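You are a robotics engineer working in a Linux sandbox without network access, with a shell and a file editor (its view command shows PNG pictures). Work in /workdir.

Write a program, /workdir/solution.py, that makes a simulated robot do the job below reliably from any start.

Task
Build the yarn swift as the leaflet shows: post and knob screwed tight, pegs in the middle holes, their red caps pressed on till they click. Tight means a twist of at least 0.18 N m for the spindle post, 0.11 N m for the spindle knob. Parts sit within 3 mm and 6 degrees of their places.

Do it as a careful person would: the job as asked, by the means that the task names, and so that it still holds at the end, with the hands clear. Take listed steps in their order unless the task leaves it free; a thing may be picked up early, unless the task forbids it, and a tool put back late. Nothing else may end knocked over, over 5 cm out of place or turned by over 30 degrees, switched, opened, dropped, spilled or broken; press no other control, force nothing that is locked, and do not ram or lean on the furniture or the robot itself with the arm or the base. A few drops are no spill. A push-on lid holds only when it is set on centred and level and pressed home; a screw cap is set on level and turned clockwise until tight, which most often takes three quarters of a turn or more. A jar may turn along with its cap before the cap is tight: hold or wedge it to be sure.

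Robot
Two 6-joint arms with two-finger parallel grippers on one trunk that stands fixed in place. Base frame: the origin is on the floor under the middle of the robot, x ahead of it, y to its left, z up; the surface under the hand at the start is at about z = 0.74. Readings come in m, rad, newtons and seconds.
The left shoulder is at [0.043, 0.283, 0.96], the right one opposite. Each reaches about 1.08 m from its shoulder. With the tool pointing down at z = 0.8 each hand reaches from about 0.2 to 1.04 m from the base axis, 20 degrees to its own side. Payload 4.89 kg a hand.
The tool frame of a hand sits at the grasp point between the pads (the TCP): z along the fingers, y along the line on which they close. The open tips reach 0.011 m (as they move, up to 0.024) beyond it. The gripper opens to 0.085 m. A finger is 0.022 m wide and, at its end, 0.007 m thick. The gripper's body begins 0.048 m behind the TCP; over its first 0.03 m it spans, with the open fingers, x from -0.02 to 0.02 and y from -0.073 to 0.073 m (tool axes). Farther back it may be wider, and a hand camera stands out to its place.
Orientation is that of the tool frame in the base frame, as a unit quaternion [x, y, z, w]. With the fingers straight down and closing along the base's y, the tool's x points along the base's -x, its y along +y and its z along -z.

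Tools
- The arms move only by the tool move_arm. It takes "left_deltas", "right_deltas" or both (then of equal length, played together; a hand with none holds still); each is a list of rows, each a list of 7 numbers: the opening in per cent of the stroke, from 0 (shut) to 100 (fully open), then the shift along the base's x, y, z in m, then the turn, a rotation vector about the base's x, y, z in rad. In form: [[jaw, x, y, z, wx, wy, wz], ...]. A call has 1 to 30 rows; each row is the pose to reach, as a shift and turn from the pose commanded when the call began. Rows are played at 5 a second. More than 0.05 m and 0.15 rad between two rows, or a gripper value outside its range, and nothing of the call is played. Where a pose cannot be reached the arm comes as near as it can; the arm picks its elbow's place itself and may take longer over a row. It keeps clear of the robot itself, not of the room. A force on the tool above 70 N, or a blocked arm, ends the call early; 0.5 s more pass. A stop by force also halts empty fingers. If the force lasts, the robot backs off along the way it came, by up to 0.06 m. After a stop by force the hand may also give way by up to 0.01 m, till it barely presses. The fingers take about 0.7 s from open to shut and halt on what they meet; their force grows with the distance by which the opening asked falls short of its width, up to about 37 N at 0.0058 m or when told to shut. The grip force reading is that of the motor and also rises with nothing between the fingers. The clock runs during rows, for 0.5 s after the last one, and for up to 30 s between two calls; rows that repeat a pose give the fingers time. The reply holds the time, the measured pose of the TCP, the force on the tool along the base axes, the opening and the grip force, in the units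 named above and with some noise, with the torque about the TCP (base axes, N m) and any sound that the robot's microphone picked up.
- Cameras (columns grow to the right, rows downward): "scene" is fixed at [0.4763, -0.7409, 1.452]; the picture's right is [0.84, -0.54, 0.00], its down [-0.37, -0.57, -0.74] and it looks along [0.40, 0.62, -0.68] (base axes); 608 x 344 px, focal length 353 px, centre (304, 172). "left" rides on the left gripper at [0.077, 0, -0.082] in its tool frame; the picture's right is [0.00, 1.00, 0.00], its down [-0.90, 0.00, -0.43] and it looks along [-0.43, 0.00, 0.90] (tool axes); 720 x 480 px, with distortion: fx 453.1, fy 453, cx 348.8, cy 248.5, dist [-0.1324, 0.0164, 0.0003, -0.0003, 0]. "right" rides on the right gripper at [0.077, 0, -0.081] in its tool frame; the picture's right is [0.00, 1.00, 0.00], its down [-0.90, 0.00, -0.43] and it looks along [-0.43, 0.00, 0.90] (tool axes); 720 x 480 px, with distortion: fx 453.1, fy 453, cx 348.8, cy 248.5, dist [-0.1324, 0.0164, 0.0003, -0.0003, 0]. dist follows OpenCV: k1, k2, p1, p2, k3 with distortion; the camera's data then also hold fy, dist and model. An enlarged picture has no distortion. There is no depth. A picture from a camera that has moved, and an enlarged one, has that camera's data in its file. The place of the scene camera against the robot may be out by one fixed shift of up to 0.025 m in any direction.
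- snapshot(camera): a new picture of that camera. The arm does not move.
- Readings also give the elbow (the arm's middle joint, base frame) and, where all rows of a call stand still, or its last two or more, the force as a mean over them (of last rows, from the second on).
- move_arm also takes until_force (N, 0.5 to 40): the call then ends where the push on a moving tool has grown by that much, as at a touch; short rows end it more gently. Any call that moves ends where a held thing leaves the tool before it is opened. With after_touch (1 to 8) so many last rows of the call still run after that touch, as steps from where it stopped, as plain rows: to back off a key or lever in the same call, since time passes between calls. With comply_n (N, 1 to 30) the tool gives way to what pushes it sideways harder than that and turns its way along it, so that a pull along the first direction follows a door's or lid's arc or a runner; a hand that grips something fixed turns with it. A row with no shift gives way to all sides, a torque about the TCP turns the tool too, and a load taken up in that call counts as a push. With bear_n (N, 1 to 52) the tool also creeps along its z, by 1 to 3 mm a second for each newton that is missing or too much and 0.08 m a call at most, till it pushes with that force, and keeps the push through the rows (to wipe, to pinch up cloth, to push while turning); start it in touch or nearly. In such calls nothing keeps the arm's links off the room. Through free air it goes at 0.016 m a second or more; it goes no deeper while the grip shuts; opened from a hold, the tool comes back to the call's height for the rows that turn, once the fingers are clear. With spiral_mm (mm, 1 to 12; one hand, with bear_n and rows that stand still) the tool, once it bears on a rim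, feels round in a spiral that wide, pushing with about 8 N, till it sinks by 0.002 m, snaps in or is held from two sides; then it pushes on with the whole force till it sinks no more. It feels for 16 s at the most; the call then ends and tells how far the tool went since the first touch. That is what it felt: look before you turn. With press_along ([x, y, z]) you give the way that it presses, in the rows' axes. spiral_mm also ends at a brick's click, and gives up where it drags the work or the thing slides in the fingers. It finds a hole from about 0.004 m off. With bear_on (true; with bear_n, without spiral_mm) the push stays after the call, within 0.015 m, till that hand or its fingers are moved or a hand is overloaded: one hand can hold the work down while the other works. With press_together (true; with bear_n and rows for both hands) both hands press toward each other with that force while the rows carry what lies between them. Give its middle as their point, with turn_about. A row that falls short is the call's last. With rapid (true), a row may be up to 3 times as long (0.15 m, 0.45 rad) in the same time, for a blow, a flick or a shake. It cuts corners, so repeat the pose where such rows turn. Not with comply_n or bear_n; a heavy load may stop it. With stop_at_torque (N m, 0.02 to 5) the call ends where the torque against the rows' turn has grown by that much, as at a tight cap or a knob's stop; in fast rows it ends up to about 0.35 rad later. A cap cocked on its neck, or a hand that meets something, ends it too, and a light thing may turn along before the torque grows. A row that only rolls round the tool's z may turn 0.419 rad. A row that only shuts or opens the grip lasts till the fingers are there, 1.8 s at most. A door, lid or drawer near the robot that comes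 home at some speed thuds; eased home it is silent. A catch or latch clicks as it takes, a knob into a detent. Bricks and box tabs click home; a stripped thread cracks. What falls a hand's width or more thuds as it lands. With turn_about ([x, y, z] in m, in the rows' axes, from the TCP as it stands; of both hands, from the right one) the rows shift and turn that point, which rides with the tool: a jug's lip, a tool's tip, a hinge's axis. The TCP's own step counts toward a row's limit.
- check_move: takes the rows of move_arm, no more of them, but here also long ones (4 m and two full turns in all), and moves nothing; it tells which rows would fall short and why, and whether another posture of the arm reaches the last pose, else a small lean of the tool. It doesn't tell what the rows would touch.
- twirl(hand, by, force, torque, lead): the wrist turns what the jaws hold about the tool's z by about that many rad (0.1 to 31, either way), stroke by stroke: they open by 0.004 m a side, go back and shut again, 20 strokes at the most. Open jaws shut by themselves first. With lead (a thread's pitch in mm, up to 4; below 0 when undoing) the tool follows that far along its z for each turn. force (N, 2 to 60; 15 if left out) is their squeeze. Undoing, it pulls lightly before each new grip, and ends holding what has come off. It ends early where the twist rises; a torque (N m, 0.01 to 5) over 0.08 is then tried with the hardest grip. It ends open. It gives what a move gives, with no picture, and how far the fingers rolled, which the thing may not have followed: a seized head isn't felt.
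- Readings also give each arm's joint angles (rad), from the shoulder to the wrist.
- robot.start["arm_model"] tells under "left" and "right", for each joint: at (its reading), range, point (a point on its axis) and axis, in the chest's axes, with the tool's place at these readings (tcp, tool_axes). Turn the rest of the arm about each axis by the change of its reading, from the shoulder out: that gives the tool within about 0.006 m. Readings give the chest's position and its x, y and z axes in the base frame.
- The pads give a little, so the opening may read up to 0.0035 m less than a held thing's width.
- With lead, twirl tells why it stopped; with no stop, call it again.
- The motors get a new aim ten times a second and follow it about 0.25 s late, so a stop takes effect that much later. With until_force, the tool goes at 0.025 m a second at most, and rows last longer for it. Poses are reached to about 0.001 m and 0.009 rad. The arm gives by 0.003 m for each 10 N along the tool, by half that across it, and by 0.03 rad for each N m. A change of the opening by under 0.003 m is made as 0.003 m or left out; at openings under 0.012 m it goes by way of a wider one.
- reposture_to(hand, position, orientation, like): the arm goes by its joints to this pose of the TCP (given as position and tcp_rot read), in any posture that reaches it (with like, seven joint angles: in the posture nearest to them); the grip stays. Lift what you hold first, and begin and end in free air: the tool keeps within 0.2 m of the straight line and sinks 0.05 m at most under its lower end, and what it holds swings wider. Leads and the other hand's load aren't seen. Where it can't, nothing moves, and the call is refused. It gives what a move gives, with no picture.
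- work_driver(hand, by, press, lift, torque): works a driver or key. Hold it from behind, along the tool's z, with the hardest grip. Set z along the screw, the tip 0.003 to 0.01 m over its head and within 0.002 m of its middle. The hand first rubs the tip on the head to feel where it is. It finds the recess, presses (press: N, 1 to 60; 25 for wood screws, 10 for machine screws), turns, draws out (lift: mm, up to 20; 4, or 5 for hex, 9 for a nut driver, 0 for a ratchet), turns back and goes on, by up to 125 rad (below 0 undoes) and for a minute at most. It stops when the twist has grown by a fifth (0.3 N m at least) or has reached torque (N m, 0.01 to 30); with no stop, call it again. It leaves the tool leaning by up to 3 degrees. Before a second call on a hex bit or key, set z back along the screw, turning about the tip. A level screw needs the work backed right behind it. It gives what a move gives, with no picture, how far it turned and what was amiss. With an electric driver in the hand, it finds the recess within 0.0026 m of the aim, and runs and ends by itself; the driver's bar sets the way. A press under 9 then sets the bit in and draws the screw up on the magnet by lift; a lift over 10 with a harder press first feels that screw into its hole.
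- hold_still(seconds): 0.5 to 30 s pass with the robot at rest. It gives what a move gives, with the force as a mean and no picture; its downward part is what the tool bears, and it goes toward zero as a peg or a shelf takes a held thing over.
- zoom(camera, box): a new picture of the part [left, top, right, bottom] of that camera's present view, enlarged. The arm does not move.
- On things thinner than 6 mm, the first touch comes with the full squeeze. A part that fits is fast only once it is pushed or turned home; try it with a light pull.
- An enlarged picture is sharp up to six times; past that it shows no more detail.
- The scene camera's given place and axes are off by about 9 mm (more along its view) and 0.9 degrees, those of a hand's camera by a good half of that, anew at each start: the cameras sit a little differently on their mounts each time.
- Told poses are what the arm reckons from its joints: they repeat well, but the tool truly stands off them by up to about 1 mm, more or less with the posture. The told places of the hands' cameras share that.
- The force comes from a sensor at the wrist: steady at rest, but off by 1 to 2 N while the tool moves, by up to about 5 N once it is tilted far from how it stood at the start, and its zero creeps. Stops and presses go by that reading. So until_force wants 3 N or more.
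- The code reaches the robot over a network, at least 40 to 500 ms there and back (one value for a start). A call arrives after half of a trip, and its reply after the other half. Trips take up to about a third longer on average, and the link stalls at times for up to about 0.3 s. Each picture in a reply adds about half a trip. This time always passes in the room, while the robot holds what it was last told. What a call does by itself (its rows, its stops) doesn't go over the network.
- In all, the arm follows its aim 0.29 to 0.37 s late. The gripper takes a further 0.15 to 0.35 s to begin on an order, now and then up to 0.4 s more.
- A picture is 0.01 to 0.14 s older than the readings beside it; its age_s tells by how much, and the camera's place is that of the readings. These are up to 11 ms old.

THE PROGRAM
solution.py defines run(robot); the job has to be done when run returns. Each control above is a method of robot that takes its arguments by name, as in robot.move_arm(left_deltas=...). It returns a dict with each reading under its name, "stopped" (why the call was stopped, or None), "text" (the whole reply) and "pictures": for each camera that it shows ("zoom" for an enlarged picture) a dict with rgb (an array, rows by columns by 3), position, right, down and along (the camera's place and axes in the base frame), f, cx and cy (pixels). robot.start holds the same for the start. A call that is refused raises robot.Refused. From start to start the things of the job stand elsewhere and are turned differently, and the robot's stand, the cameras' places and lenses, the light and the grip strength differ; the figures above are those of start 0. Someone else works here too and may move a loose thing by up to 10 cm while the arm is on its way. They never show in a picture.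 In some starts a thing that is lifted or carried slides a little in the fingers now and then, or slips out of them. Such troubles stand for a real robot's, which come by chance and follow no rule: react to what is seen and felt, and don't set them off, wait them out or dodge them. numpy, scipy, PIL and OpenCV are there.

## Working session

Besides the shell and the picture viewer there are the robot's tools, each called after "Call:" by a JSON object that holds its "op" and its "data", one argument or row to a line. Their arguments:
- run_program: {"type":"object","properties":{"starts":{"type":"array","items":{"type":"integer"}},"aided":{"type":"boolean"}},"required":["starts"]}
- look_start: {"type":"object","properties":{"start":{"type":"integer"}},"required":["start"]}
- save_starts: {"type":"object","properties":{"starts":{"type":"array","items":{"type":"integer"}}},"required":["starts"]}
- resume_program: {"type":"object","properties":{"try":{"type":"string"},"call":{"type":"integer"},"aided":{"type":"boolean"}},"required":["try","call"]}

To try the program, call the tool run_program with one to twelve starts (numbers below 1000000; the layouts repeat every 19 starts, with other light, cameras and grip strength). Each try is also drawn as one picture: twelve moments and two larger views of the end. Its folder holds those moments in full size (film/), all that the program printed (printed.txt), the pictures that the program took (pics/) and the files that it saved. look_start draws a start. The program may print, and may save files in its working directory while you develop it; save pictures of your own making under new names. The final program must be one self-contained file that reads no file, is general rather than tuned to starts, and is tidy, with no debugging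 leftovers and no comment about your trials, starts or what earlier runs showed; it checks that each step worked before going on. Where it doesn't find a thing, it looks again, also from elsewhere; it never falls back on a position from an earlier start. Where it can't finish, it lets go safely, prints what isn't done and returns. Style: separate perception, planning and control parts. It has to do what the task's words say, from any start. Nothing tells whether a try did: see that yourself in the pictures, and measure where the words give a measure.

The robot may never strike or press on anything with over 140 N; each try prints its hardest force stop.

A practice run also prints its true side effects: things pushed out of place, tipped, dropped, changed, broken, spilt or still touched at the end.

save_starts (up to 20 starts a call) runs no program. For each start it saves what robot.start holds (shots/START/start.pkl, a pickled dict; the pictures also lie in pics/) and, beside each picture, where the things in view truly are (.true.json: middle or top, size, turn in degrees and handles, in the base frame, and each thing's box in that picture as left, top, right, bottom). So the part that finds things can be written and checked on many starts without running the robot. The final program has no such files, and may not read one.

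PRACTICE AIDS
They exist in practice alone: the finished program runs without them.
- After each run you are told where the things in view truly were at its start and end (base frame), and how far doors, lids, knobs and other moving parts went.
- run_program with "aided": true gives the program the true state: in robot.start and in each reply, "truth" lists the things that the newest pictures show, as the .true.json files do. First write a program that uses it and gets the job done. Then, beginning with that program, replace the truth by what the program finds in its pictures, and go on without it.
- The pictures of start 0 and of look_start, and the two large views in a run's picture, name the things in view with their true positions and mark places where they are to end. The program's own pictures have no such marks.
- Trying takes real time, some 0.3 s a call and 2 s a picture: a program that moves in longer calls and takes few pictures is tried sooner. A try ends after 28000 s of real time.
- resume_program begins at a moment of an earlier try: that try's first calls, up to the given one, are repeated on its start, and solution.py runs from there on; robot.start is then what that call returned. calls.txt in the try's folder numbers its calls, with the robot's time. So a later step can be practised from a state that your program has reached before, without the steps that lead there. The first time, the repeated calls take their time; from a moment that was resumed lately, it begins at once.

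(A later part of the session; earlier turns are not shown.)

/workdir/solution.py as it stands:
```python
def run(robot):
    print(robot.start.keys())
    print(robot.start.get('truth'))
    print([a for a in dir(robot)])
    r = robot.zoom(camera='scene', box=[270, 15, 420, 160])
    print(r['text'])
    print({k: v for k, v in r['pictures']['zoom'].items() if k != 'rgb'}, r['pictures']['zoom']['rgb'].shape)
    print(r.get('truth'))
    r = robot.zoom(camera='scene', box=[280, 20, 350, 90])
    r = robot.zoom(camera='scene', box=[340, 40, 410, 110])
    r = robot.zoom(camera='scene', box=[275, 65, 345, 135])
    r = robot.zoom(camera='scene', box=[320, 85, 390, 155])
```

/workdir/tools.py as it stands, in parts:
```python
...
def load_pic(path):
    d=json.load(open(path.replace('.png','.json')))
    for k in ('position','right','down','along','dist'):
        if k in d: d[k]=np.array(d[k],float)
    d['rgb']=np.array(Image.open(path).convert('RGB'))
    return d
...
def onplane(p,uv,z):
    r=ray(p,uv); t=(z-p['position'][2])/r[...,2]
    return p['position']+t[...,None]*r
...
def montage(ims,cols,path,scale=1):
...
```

View /tmp/a.png

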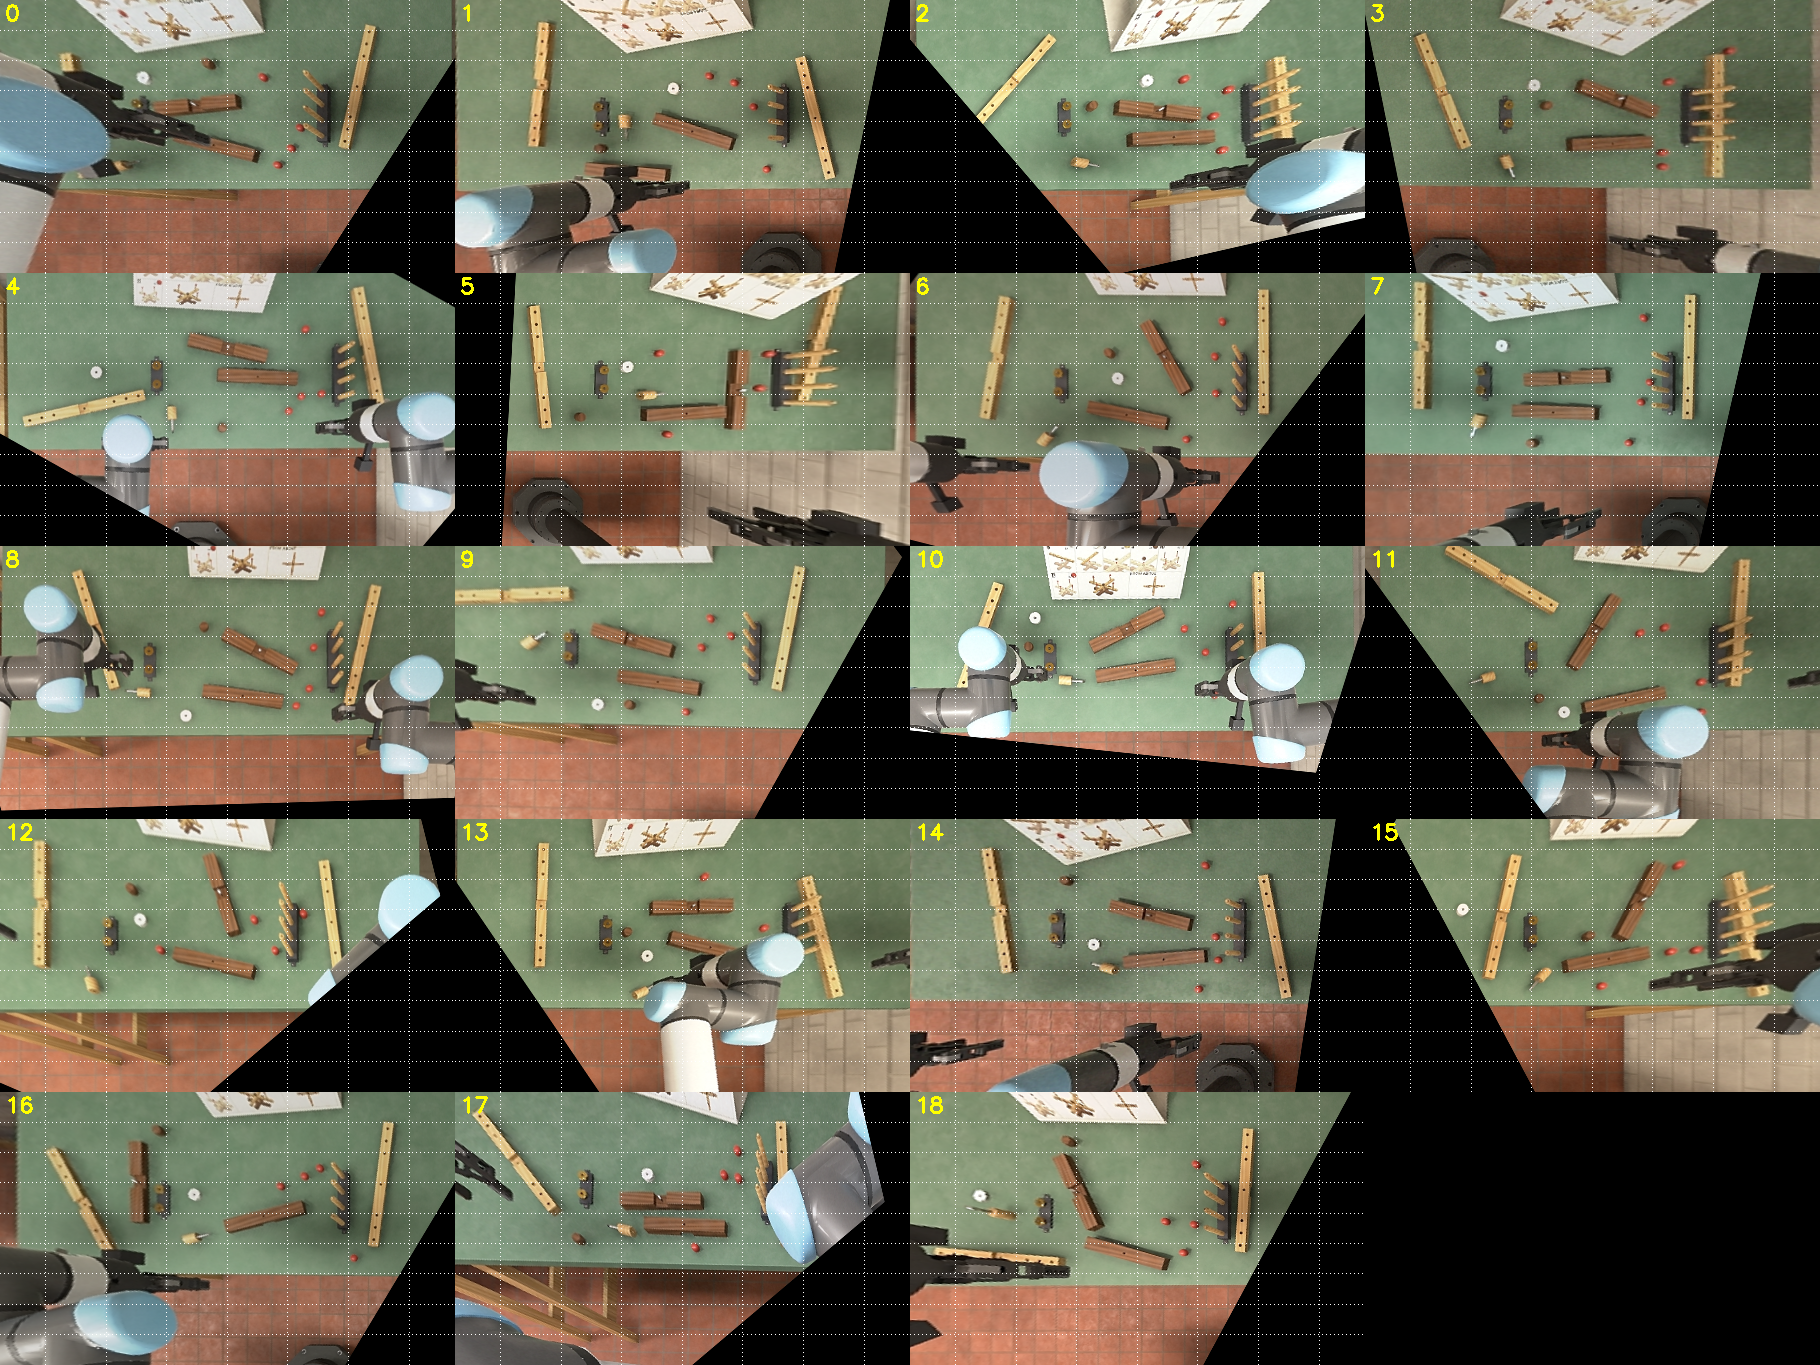

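```bash
cd /workdir; mkdir -p exp; cat > exp/lib0.py <<'EOF'
import numpy as np, cv2, json, time
from scipy.spatial.transform import Rotation as Rot
DOWN=np.array([[-1.,0,0],[0,1,0],[0,0,-1]])
def rz(a): return Rot.from_rotvec([0,0,a]).as_matrix()
def ry(a): return Rot.from_rotvec([0,a,0]).as_matrix()
def rx(a): return Rot.from_rotvec([a,0,0]).as_matrix()
def project(p,P):
    P=np.asarray(P,float); d=P-p['position']
    z=d@p['along']; x=d@p['right']/z; y=d@p['down']/z
    if 'dist' in p and p['dist'] is not None:
        k1,k2,p1,p2,k3=p['dist']; r2=x*x+y*y; g=1+k1*r2+k2*r2*r2+k3*r2**3
        x,y=x*g+2*p1*x*y+p2*(r2+2*x*x), y*g+p1*(r2+2*y*y)+2*p2*x*y
    return np.stack([p['cx']+p['f']*x,p['cy']+p.get('fy',p['f'])*y],-1)
class H:
    def __init__(s,robot,side):
        s.r=robot; s.side=side; s.upd(robot.start); s.cp=s.p.copy(); s.cR=s.R.copy(); s.jaw=min(100,s.w/0.085*100)
    def upd(s,r):
        s.last=r; s.p=np.array(r[s.side+'_position']); s.R=Rot.from_quat(r[s.side+'_tcp_rot']).as_matrix()
        s.f=np.array(r[s.side+'_contact_force']); s.w=r[s.side+'_width']; s.q=r[s.side+'_joint angles']; s.tq=np.array(r[s.side+'_wrist_torque'])
    def sync(s): s.cp=s.p.copy(); s.cR=s.R.copy()
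    def go(s,p=None,R=None,jaw=None,step=0.04,astep=0.14,hold=0,**kw):
        p=s.cp if p is None else np.array(p,float); R=s.cR if R is None else R
        if jaw is not None: s.jaw=jaw
        d=p-s.cp; w=Rot.from_matrix(R@s.cR.T).as_rotvec()
        n=max(1,int(np.ceil(max(np.linalg.norm(d)/step,np.linalg.norm(w)/astep))))
        done=0
        while done<n:
            m=min(30-hold,n-done)
            rows=[[s.jaw,*(d*k/n),*(w*k/n)] for k in range(1,m+1)]
            done+=m
            if done==n: rows+= [rows[-1]]*hold
            rows=[[float(v) for v in r] for r in rows]
            r=s.r.move_arm(**{s.side+'_deltas':rows},**kw); s.upd(r)
            s.cp=s.cp+d*m/n; s.cR=Rot.from_rotvec(w*m/n).as_matrix()@s.cR
            if r['stopped']:
                print('STOPPED',r['stopped']); s.sync(); break
        return r
    def snap(s): return s.r.snapshot(camera=s.side)['pictures'][s.side]
    def zoom_at(s,pic,P,k):
        u,v=project(pic,P); w=360/k; h=240/k
        u=np.clip(u,w,720-w); v=np.clip(v,h,480-h)
        return s.r.zoom(camera=s.side,box=[int(u-w),int(v-h),int(u+w),int(v+h)])['pictures']['zoom']
    def look(s,P,dist=0.2,R=DOWN):
        along=R@np.array([-0.432,0,0.902]); c=np.array(P)-along*dist
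        return s.go(c-R@np.array([0.077,0,-0.082]),R)
    def show(s,tag=''):
        print(tag,s.side,'p',s.p.round(4),'err',((s.p-s.cp)*1000).round(1),'rerr',Rot.from_matrix(s.R@s.cR.T).as_rotvec().round(4),'f',s.f,'tq',s.tq,'w',s.w,'g',s.last[s.side+'_grip_force'],'t',s.last['time_s'])
EOF
cat > exp/e1.py <<'EOF'
def run(robot):
    L=H(robot,'left'); R=H(robot,'right')
    r=L.look([0.80,0.30,0.74],0.42); print(r['text']); print(r['pictures'].keys()); L.show(); 
    L.snap()
    r=R.look([0.82,-0.25,0.74],0.42); R.show(); R.snap()
    r=R.look([0.86,-0.0,0.74],0.35); R.show(); R.snap()
    r=R.look([0.86,-0.3,0.74],0.35); R.show()
    r=L.look([1.1,0.0,0.86],0.38,ry(-0.6)@DOWN); L.show(); p=L.snap()
    robot.zoom(camera='left',box=[100,40,400,240])
    robot.zoom(camera='left',box=[320,40,620,240])
    robot.zoom(camera='left',box=[100,160,400,360])
    robot.zoom(camera='left',box=[320,160,620,360])
EOF
cat exp/lib0.py exp/e1.py > solution.py
```

```text
(no output)
```

Call:
{"op": "run_program", "data": {
  "starts": [0],
  "aided": true
}}

```text
start 0: the program ran to its end; ended at 16 s after 13 calls; force stops 0; side effects: none; picture: runs/004_start0/film.png
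truly, at the start (base frame, m): 
truly, at the end (base frame, m): 
time_s: 1.8
left_position: [0.6955, 0.2998, 1.0371]
left_tcp_rot: [0.0, 1.0, -0.001, 0.0]
left_contact_force: [-0.6, -0.6, 0.3]
left_wrist_torque: [0.07, -0.08, 0.0]
left_width: 0.0853
left_grip_force: 0.1
left_joint angles: [-0.023, 0.358, 0.0, 1.415, 1.773, 1.569, -0.023]
left_elbow: [0.209, 0.416, 1.358]
right_position: [0.645, -0.2121, 1.0224]
right_tcp_rot: [0.001, 1.0, 0.0, 0.0]
right_contact_force: [0.0, -0.2, -0.1]
right_wrist_torque: [0.0, -0.02, -0.01]
right_width: 0.0853
right_grip_force: 0.1
right_joint angles: [0.124, 0.305, 0.0, 1.527, 1.833, 1.571, 0.126]
right_elbow: [0.1858, -0.3971, 1.3649]
left joints allow a turn about the tool's z of: [2.967, -2.967]
chest position: [-0.0001, 0.0, 0.9598]
chest axes: [[1.0, 0.0, 0.0001], [0.0, 1.0, 0.0], [-0.0001, 0.0, 1.0]]
dict_keys([])
 left p [0.6955 0.2998 1.0371] err [-0.1 -0.2  0.3] rerr [-0.002  0.     0.   ] f [-0.6 -0.6  0.3] tq [ 0.07 -0.08  0.  ] w 0.0853 g 0.1 t 1.8
 right p [ 0.7156 -0.2505  1.0367] err [ 0.  -0.5 -0.1] rerr [0.002 0.002 0.   ] f [-1.   0.2 -0.2] tq [-0.03 -0.13  0.02] w 0.0853 g 0.0 t 3.6
 right p [ 7.861e-01 -6.000e-04  9.745e-01] err [ 0.3 -0.6  0.8] rerr [ 0.     0.    -0.002] f [-0.3  0.6  0.3] tq [-0.08 -0.04 -0.01] w 0.0853 g 0.1 t 7.1
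 right p [ 0.7859 -0.2994  0.9741] err [0.1 0.6 0.4] rerr [ 0.     0.    -0.002] f [-0.8  0.1  0.3] tq [-0.04 -0.12 -0.02] w 0.0853 g 0.0 t 10.8
 left p [8.8020e-01 1.0000e-04 1.0258e+00] err [-0.6  0.1 -0.2] rerr [ 0.0019 -0.0011  0.0006] f [ 0.4 -0.9  0.5] tq [0.1  0.12 0.06] w 0.0853 g 0.1 t 13.7
```

```bash
cd /workdir; ls runs/004_start0/pics/*.png; python3 -c "
from tools import *
import glob
f=sorted(glob.glob('runs/004_start0/pics/*.png'))[3:]
montage(f[:4],2,'/tmp/a.png'); montage(f[4:],2,'/tmp/b.png')"
```

```text
runs/004_start0/pics/000_left.png
runs/004_start0/pics/000_right.png
runs/004_start0/pics/000_scene.png
runs/004_start0/pics/002_left.png
runs/004_start0/pics/004_right.png
runs/004_start0/pics/007_right.png
runs/004_start0/pics/011_left.png
runs/004_start0/pics/012_zoom.png
runs/004_start0/pics/013_zoom.png
runs/004_start0/pics/014_zoom.png
runs/004_start0/pics/015_zoom.png
```

View /tmp/a.png

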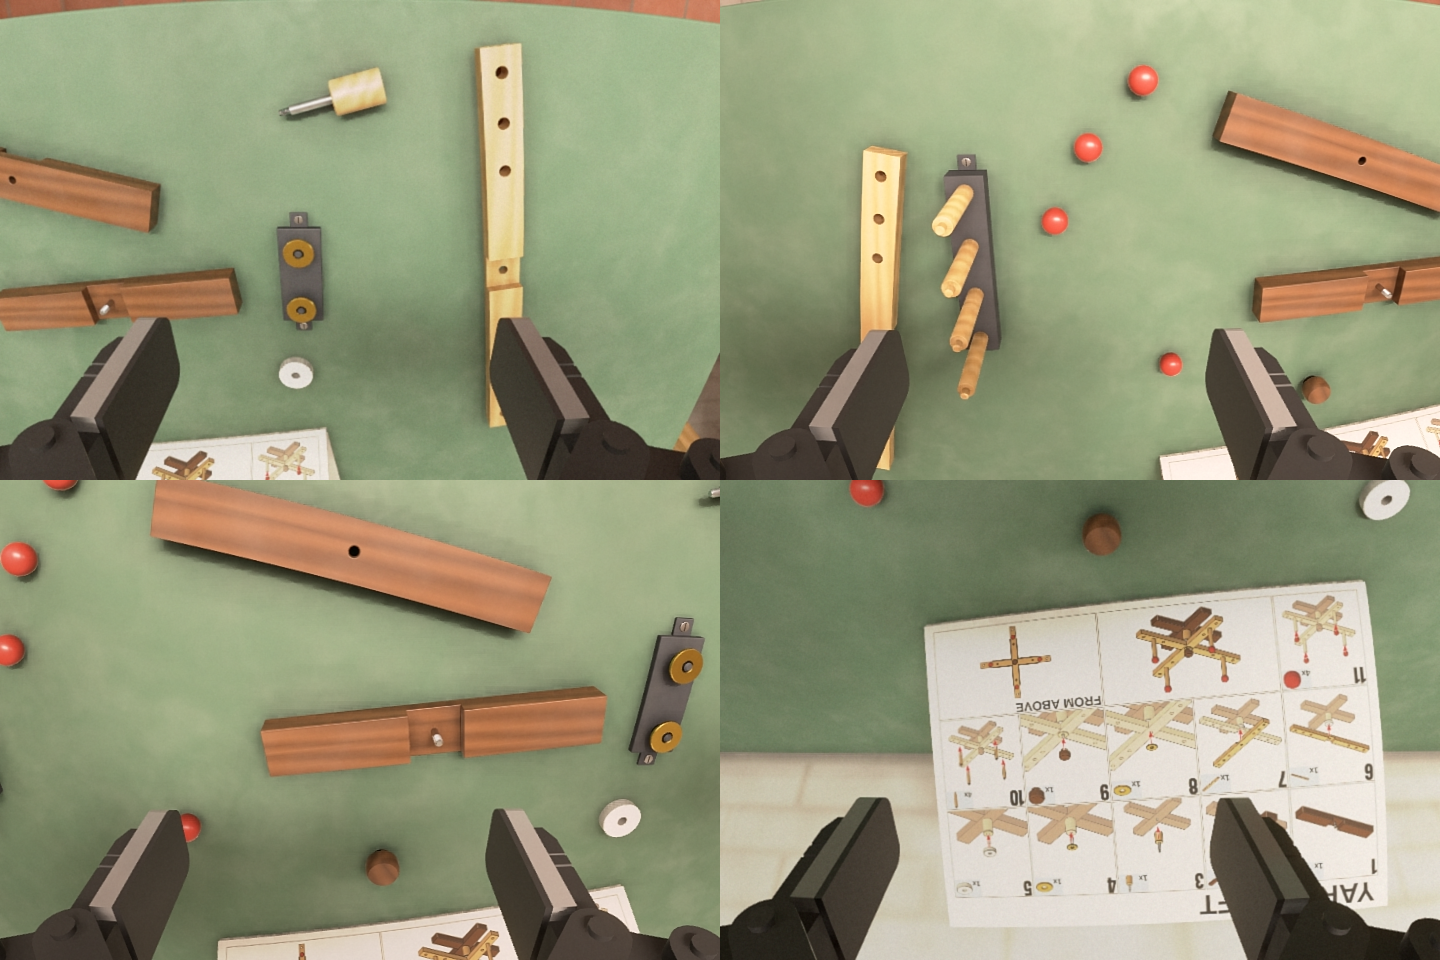

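View /tmp/b.png

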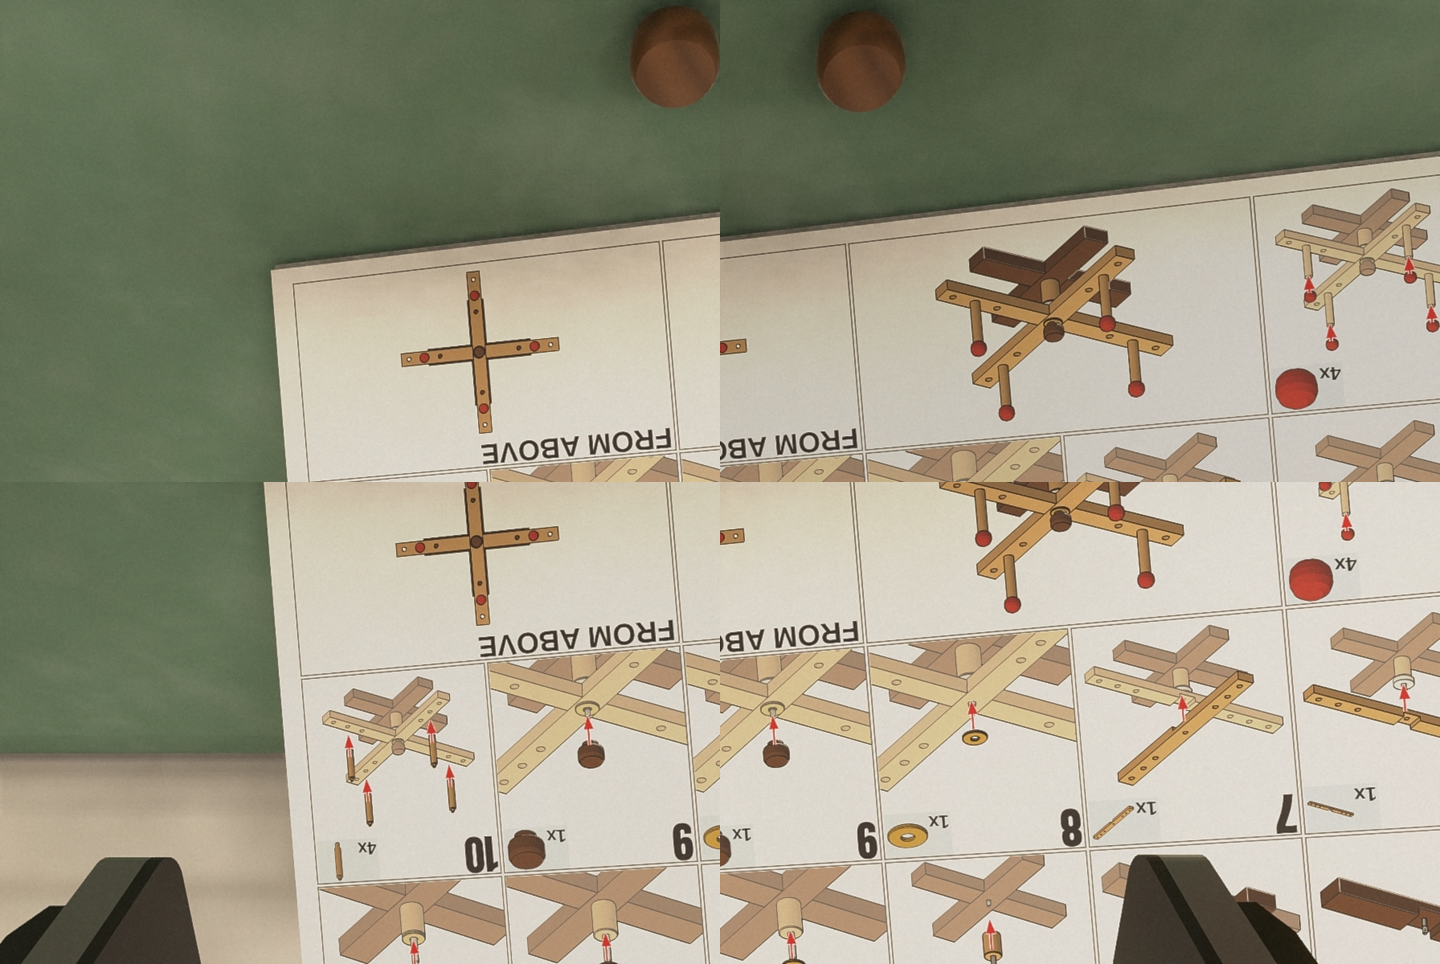

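```bash
cd /workdir; python3 -c "
from tools import *
d='runs/004_start0/pics/'
a=load_pic(d+'002_left.png'); b=load_pic(d+'004_right.png'); c=load_pic(d+'007_right.png')
for n,p,uv,z in [('post',a,(357,91),.757),('posttip',a,(280,114),.757),('w1',a,(298,254),.76),('w2',a,(301,310),.76),('sp',a,(295,375),.75),('armc',a,(503,269),.75),('h1',a,(502,72),.76),('h2',a,(504,123),.76),('h3',a,(505,171),.76),('stud',c,(434,255),.755),('hole',c,(354,71),.77),('knob',c,(382,390),.765),('cap',b,(423,80),.753),('cap',b,(368,148),.753),('cap',b,(335,221),.753),('cap',b,(451,364),.753),('peg',b,(243,192),.76),('peg',b,(247,247),.76),('h',b,(160,176),.76),('h',b,(159,219),.76),('h',b,(157,258),.76)]:
    print(n,onplane(p,uv,z).round(4))
"
cat > exp/e2.py <<'EOF'
def run(robot):
    L=H(robot,'left'); R=H(robot,'right')
    def v(h,P,dist,Rm,k):
        h.look(P,dist,Rm); h.show(); p=h.snap(); h.zoom_at(p,P,k)
    T=ry(-0.75)@DOWN
    v(L,[0.665,0.29,0.757],0.25,ry(0.4)@DOWN,3)
    v(L,[0.665,0.29,0.757],0.27,T,3)
    L.go(L.cp+[0,0,0.1])
    v(L,[0.84,0.25,0.757],0.3,T,4)
    v(L,[0.84,0.25,0.757],0.25,ry(0.3)@DOWN,3)
    v(L,[0.97,0.24,0.745],0.3,T,6)
    v(L,[0.88,0.07,0.757],0.3,T,4)
    v(L,[1.0,0.05,0.757],0.33,T,6)
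    L.look([0.84,0.45,0.75],0.4)
    v(R,[0.74,0.04,0.757],0.3,T,4)
    v(R,[0.665,-0.17,0.757],0.3,T,6)
    R.go(R.cp+[0,0,0.1])
    v(R,[0.78,-0.33,0.81],0.33,T,3)
EOF
cat exp/lib0.py exp/e2.py > solution.py
```

```text
post [0.6568 0.3054 0.757 ]
posttip [0.674  0.2451 0.757 ]
w1 [0.795  0.2539 0.76  ]
w2 [0.8538 0.2537 0.76  ]
sp [0.9423 0.2417 0.75  ]
armc [0.816  0.4432 0.75  ]
h1 [0.6406 0.416  0.76  ]
h2 [0.6796 0.4221 0.76  ]
h3 [0.719 0.428 0.76 ]
stud [0.8587 0.0623 0.755 ]
hole [0.7281 0.0024 0.77  ]
knob [0.9816 0.0268 0.765 ]
cap [ 0.6684 -0.193   0.753 ]
cap [ 0.7222 -0.235   0.753 ]
cap [ 0.7861 -0.2627  0.753 ]
cap [ 0.9453 -0.1453  0.753 ]
peg [ 0.7568 -0.3389  0.76  ]
peg [ 0.8075 -0.3403  0.76  ]
h [ 0.7418 -0.4081  0.76  ]
h [ 0.7804 -0.4157  0.76  ]
h [ 0.8183 -0.4246  0.76  ]
```

```bash
cd /workdir; cat > exp/e2.py <<'EOF'
def run(robot):
    L=H(robot,'left'); R=H(robot,'right')
    def v(h,P,dist,Rm,k):
        h.look(P,dist,Rm); h.show(); p=h.snap(); h.zoom_at(p,P,k)
    T=ry(-0.6)@DOWN
    R.go([0.6,-0.35,1.05])
    v(L,[0.663,0.285,0.757],0.25,ry(0.4)@DOWN,3)
    v(L,[0.663,0.285,0.757],0.27,rz(-0.9)@T,3)
    L.go(L.cp+[0,0,0.1])
    v(L,[0.825,0.254,0.757],0.3,rz(-0.7)@T,4)
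    v(L,[0.795,0.254,0.757],0.22,ry(0.3)@DOWN,6)
    v(L,[0.942,0.242,0.745],0.3,T,6)
    v(L,[0.859,0.062,0.757],0.3,T,5)
    v(L,[0.98,0.027,0.755],0.33,T,6)
    v(L,[0.816,0.443,0.75],0.3,rz(-0.9)@T,5)
    v(R,[0.728,0.002,0.757],0.3,T,5)
    v(R,[0.668,-0.193,0.753],0.3,T,6)
    R.go(R.cp+[0,0,0.1])
    v(R,[0.78,-0.34,0.81],0.33,rz(0.7)@T,3)
    v(R,[0.78,-0.416,0.76],0.25,ry(0.3)@DOWN,4)
EOF
cat exp/lib0.py exp/e2.py > solution.py
```

```text
(no output)
```

Call:
{"op": "run_program", "data": {
  "starts": [0],
  "aided": true
}}

```text
start 0: the program ran to its end; ended at 42 s after 39 calls; force stops 0; side effects: none; picture: runs/005_start0/film.png
truly, at the start (base frame, m): 
truly, at the end (base frame, m): 
 left p [0.6897 0.285  0.9014] err [-0.6  0.   0.2] rerr [-0.0024  0.0046 -0.0016] f [-0.5  0.2 -0.4] tq [-0.03 -0.05  0.02] w 0.0853 g 0.0 t 3.4
 left p [0.5858 0.3816 0.8683] err [-0.2 -0.5  0.4] rerr [ 0.0033 -0.0064 -0.0017] f [ 2.4 -2.4  0.9] tq [ 0.37  0.35 -0.06] w 0.0853 g 0.0 t 7.0
 left p [0.7101 0.3501 0.883 ] err [-0.2 -0.5  0. ] rerr [ 0.0014  0.0051 -0.0031] f [ 1.5 -1.6  1.3] tq [ 0.25  0.28 -0.02] w 0.0853 g 0.0 t 11.0
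 left p [0.8119 0.2539 0.8735] err [-0.3 -0.1 -0.1] rerr [-0.0043 -0.0009 -0.0014] f [-0.1  0.3 -0.5] tq [-0.05 -0.01  0.01] w 0.0853 g 0.0 t 14.6
 left p [0.7915 0.2417 0.8715] err [-0.6 -0.3  0.5] rerr [-0.0013  0.0052 -0.0025] f [ 0.4 -1.1  0.5] tq [0.13 0.11 0.07] w 0.0853 g 0.1 t 17.6
 left p [0.7085 0.0619 0.8836] err [-0.6 -0.1  0.6] rerr [0.0019 0.0033 0.0006] f [ 0.4 -1.1  1.1] tq [0.12 0.14 0.06] w 0.0853 g 0.1 t 20.2
 left p [0.8035 0.0273 0.8964] err [-0.6  0.3  0.4] rerr [ 0.0006  0.0077 -0.0019] f [-0.2 -1.1  0.9] tq [0.12 0.07 0.05] w 0.0853 g 0.0 t 22.4
 left p [0.7226 0.5611 0.8758] err [-0.2  0.7 -0.2] rerr [ 0.0017 -0.0008 -0.0024] f [ 2.  -2.   0.8] tq [ 0.31  0.28 -0.06] w 0.0853 g 0.0 t 26.8
 right p [0.578  0.0026 0.8832] err [-0.1  0.6  0.2] rerr [-0.0044  0.0033  0.0007] f [-1.2 -0.4  0.8] tq [ 0.08 -0.12  0.05] w 0.0853 g 0.1 t 30.4
 right p [ 0.5179 -0.1927  0.8792] err [-0.2  0.3  0.2] rerr [ 0.0013 -0.0011  0.0025] f [-0.5 -0.4  1. ] tq [ 0.09 -0.01  0.04] w 0.0853 g 0.0 t 33.2
 right p [ 0.646  -0.4534  0.9511] err [ 0.5 -0.1  0.1] rerr [-0.0002 -0.0038  0.003 ] f [-1.6  0.4  1.2] tq [-0.1  -0.11 -0.12] w 0.0853 g 0.1 t 37.8
 right p [ 0.7931 -0.4154  0.9063] err [0.3 0.6 0. ] rerr [-0.0043  0.003  -0.0014] f [-1.1 -0.1 -0.1] tq [ 0.   -0.13  0.  ] w 0.0853 g 0.0 t 41.4
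```

```bash
cd /workdir; python3 -c "
from tools import *
import glob
f=sorted(glob.glob('runs/005_start0/pics/*zoom.png'));print(f)
montage(f[:6],2,'/tmp/a.png'); montage(f[6:],2,'/tmp/b.png')"
```

```text
['runs/005_start0/pics/004_zoom.png', 'runs/005_start0/pics/008_zoom.png', 'runs/005_start0/pics/012_zoom.png', 'runs/005_start0/pics/016_zoom.png', 'runs/005_start0/pics/019_zoom.png', 'runs/005_start0/pics/023_zoom.png', 'runs/005_start0/pics/026_zoom.png', 'runs/005_start0/pics/030_zoom.png', 'runs/005_start0/pics/033_zoom.png', 'runs/005_start0/pics/037_zoom.png', 'runs/005_start0/pics/041_zoom.png', 'runs/005_start0/pics/045_zoom.png']
```

View /tmp/a.png

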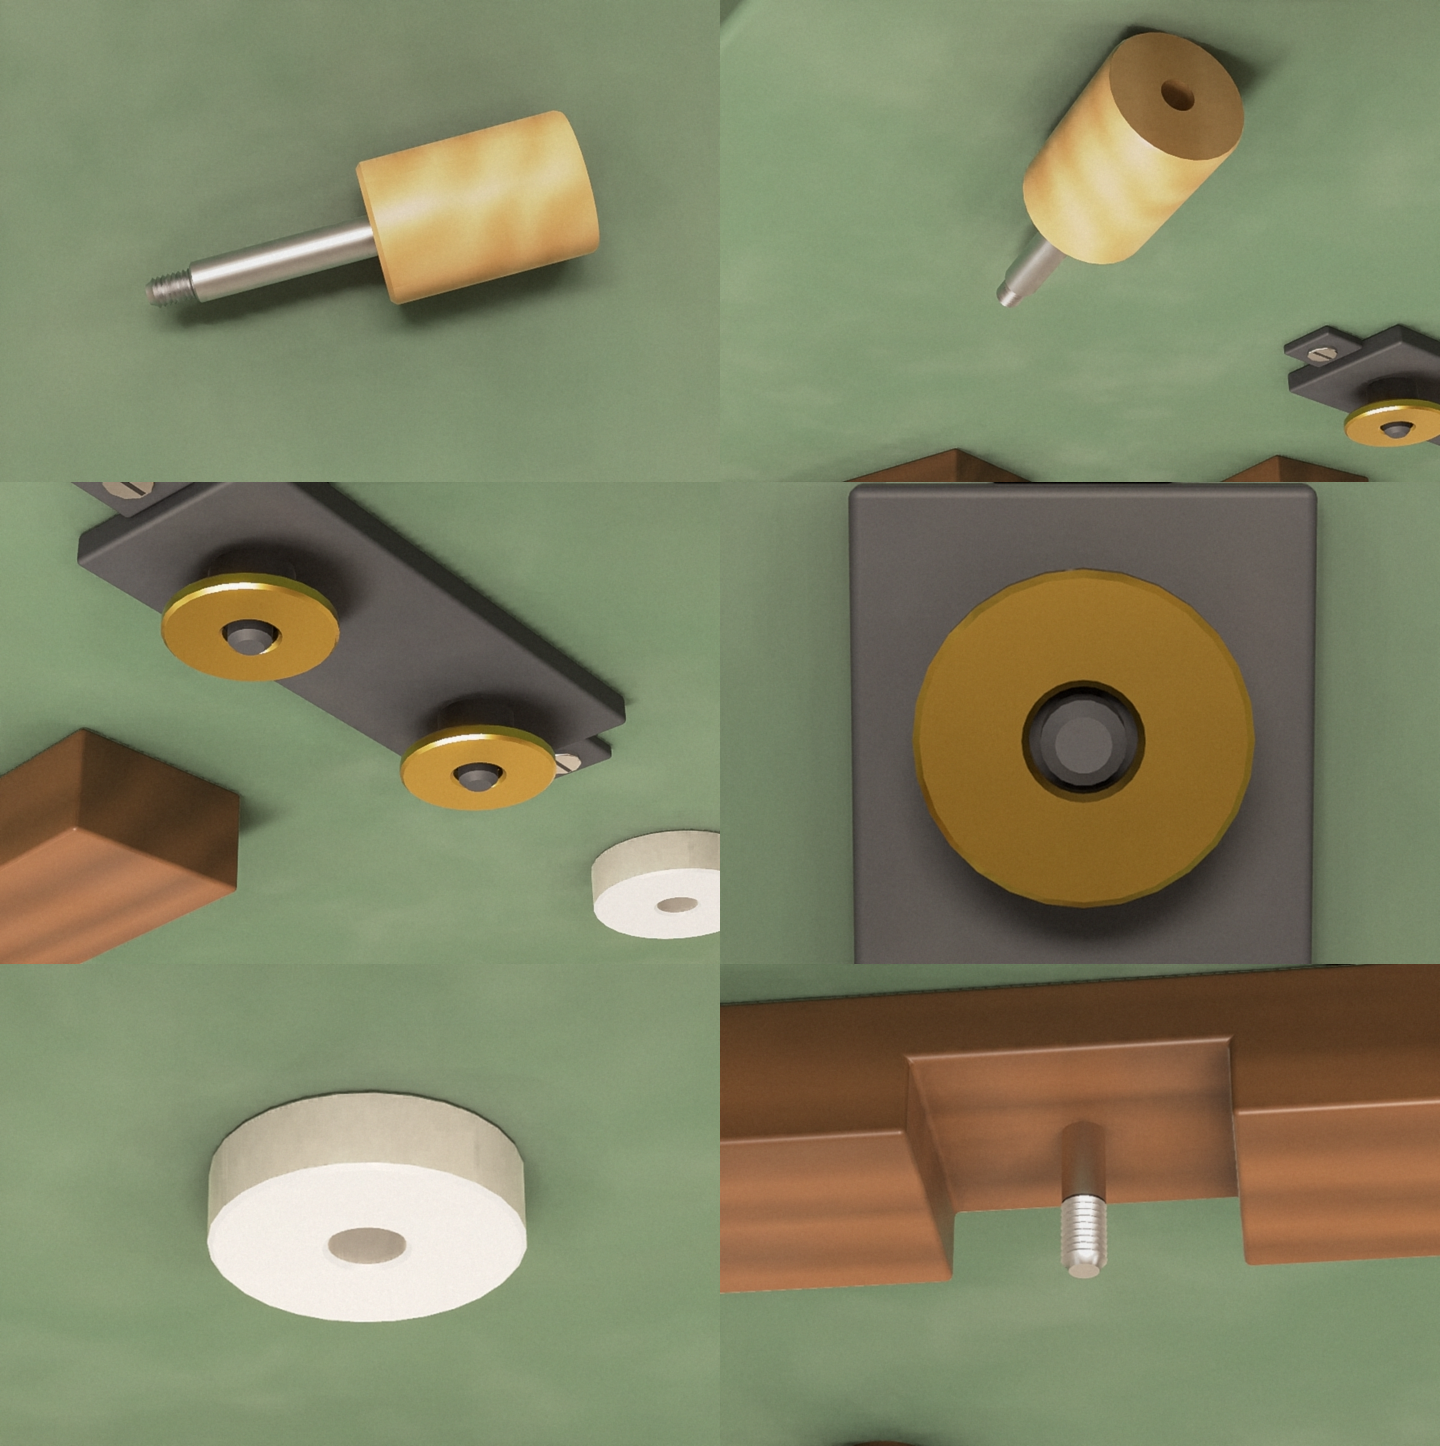

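View /tmp/b.png

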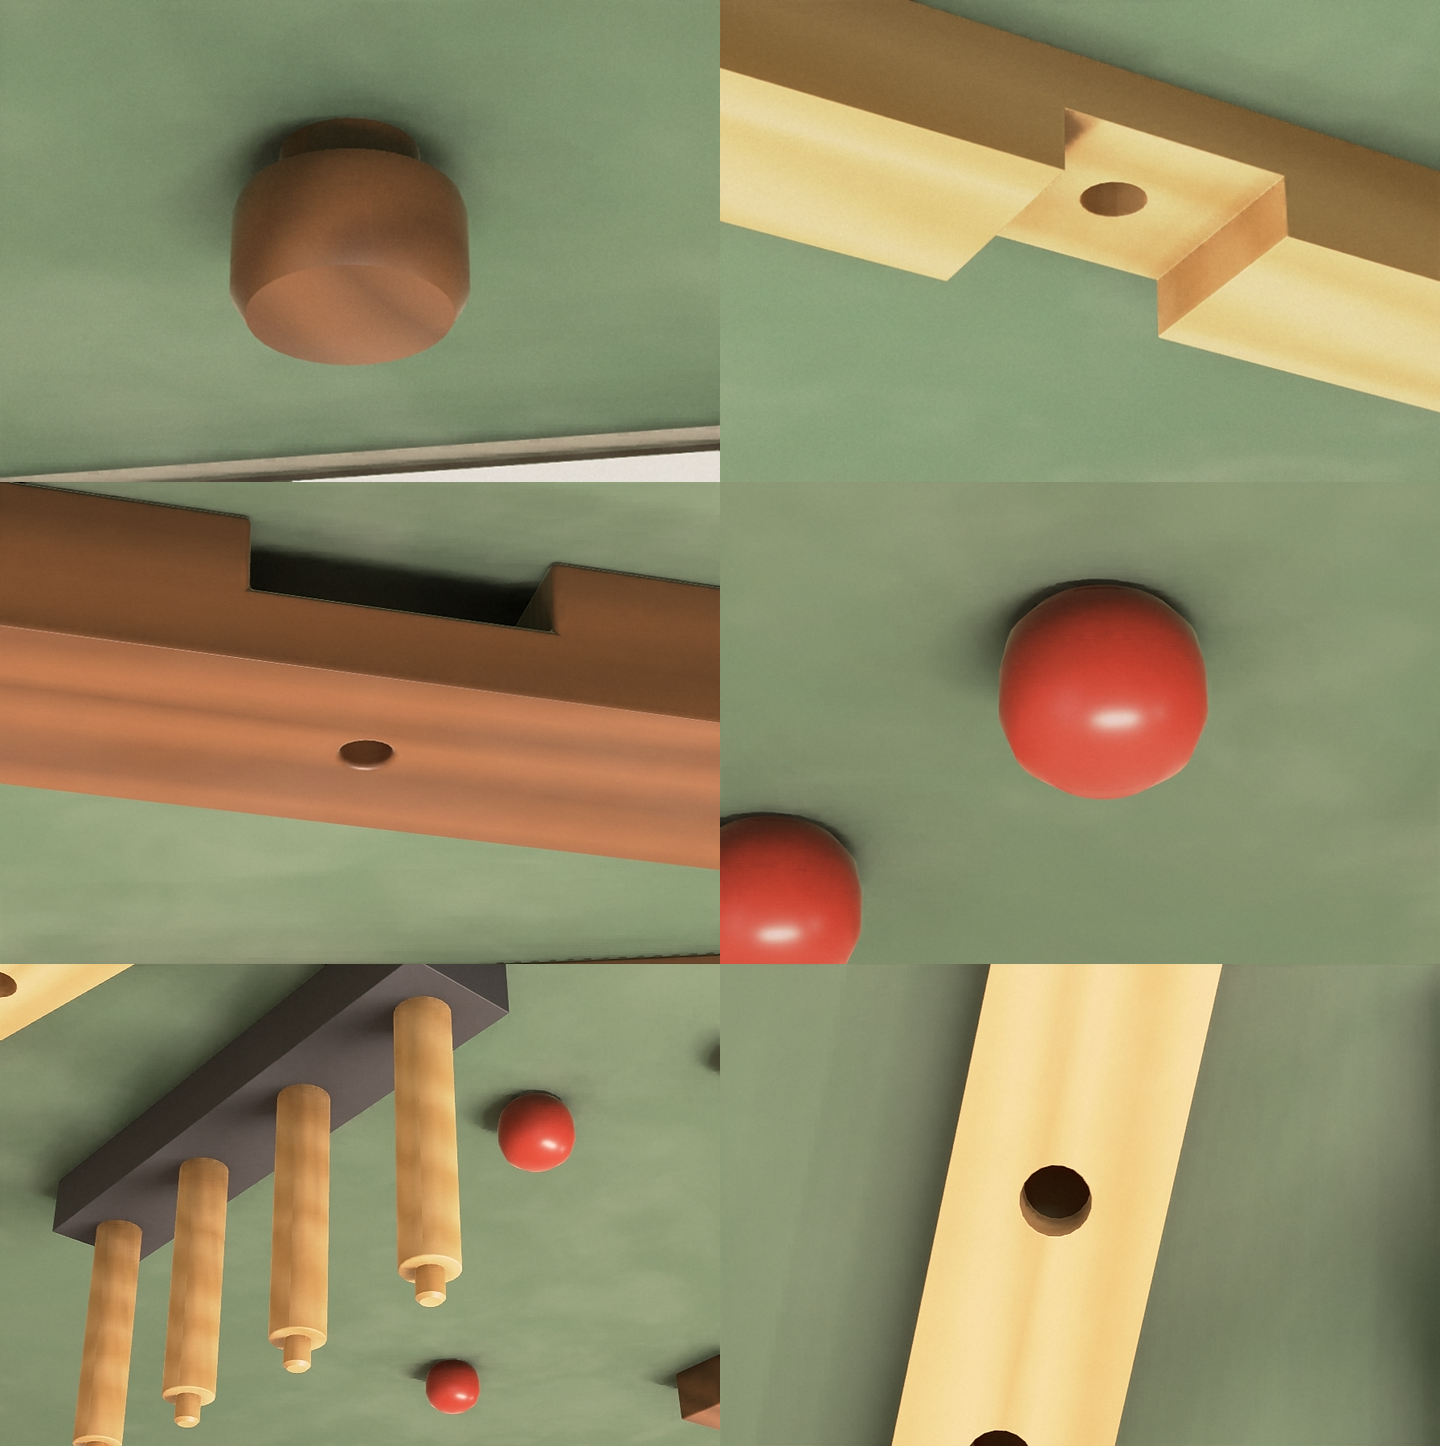

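```bash
cd /workdir
cat > exp/e3.py <<'EOF'
def run(robot):
    L=H(robot,'left'); R=H(robot,'right')
    L.go([0.6,0.48,1.17]); R.go([0.6,-0.48,1.17])
    for h,s in ((R,-1),(L,1)):
        for x,y,t in ((0.6,0.48,0),(0.78,0.48,0.12),(0.78,0.14,0.12),(0.6,0.14,0)):
            h.go([x,y*s,1.17],ry(-t)@DOWN,hold=1); h.show(); h.snap()
        h.go([0.55,0.5*s,1.1],DOWN)
    T=np.array([0.825,0.258,0.76])
    for h,base in ((L,rz(-0.2)@ry(-0.2)),(R,rz(0.85)@ry(-0.55))):
        for tx,ty,roll,d,off in ((0,0,0,0.22,(0,0)),(0,0,1.5,0.12,(0,0)),(0,0,0,0.12,(0,0)),(0,0,-1.5,0.12,(0,0)),(0.4,0,0,0.14,(0,0)),(-0.4,0,0,0.14,(0,0)),(0,-0.25,0,0.14,(0.03,0)),(0,0.2,0,0.2,(0.03,0)),(0,0,0,0.25,(0.07,0.12)),(0,0,0,0.25,(0.07,-0.12))):
            Rm=base@rx(tx)@ry(ty)@DOWN@rz(roll)
            h.go(T-Rm@np.array([off[0],off[1],d]),Rm,hold=1); h.show()
            p=h.snap(); h.zoom_at(p,T,2.0)
        robot.zoom(camera=h.side,box=[0,280,300,480]); robot.zoom(camera=h.side,box=[420,280,720,480])
        h.go([0.55,0.5*(1 if h is L else -1),1.1],DOWN)
EOF
cat exp/lib0.py exp/e3.py > solution.py
```

```text
(no output)
```

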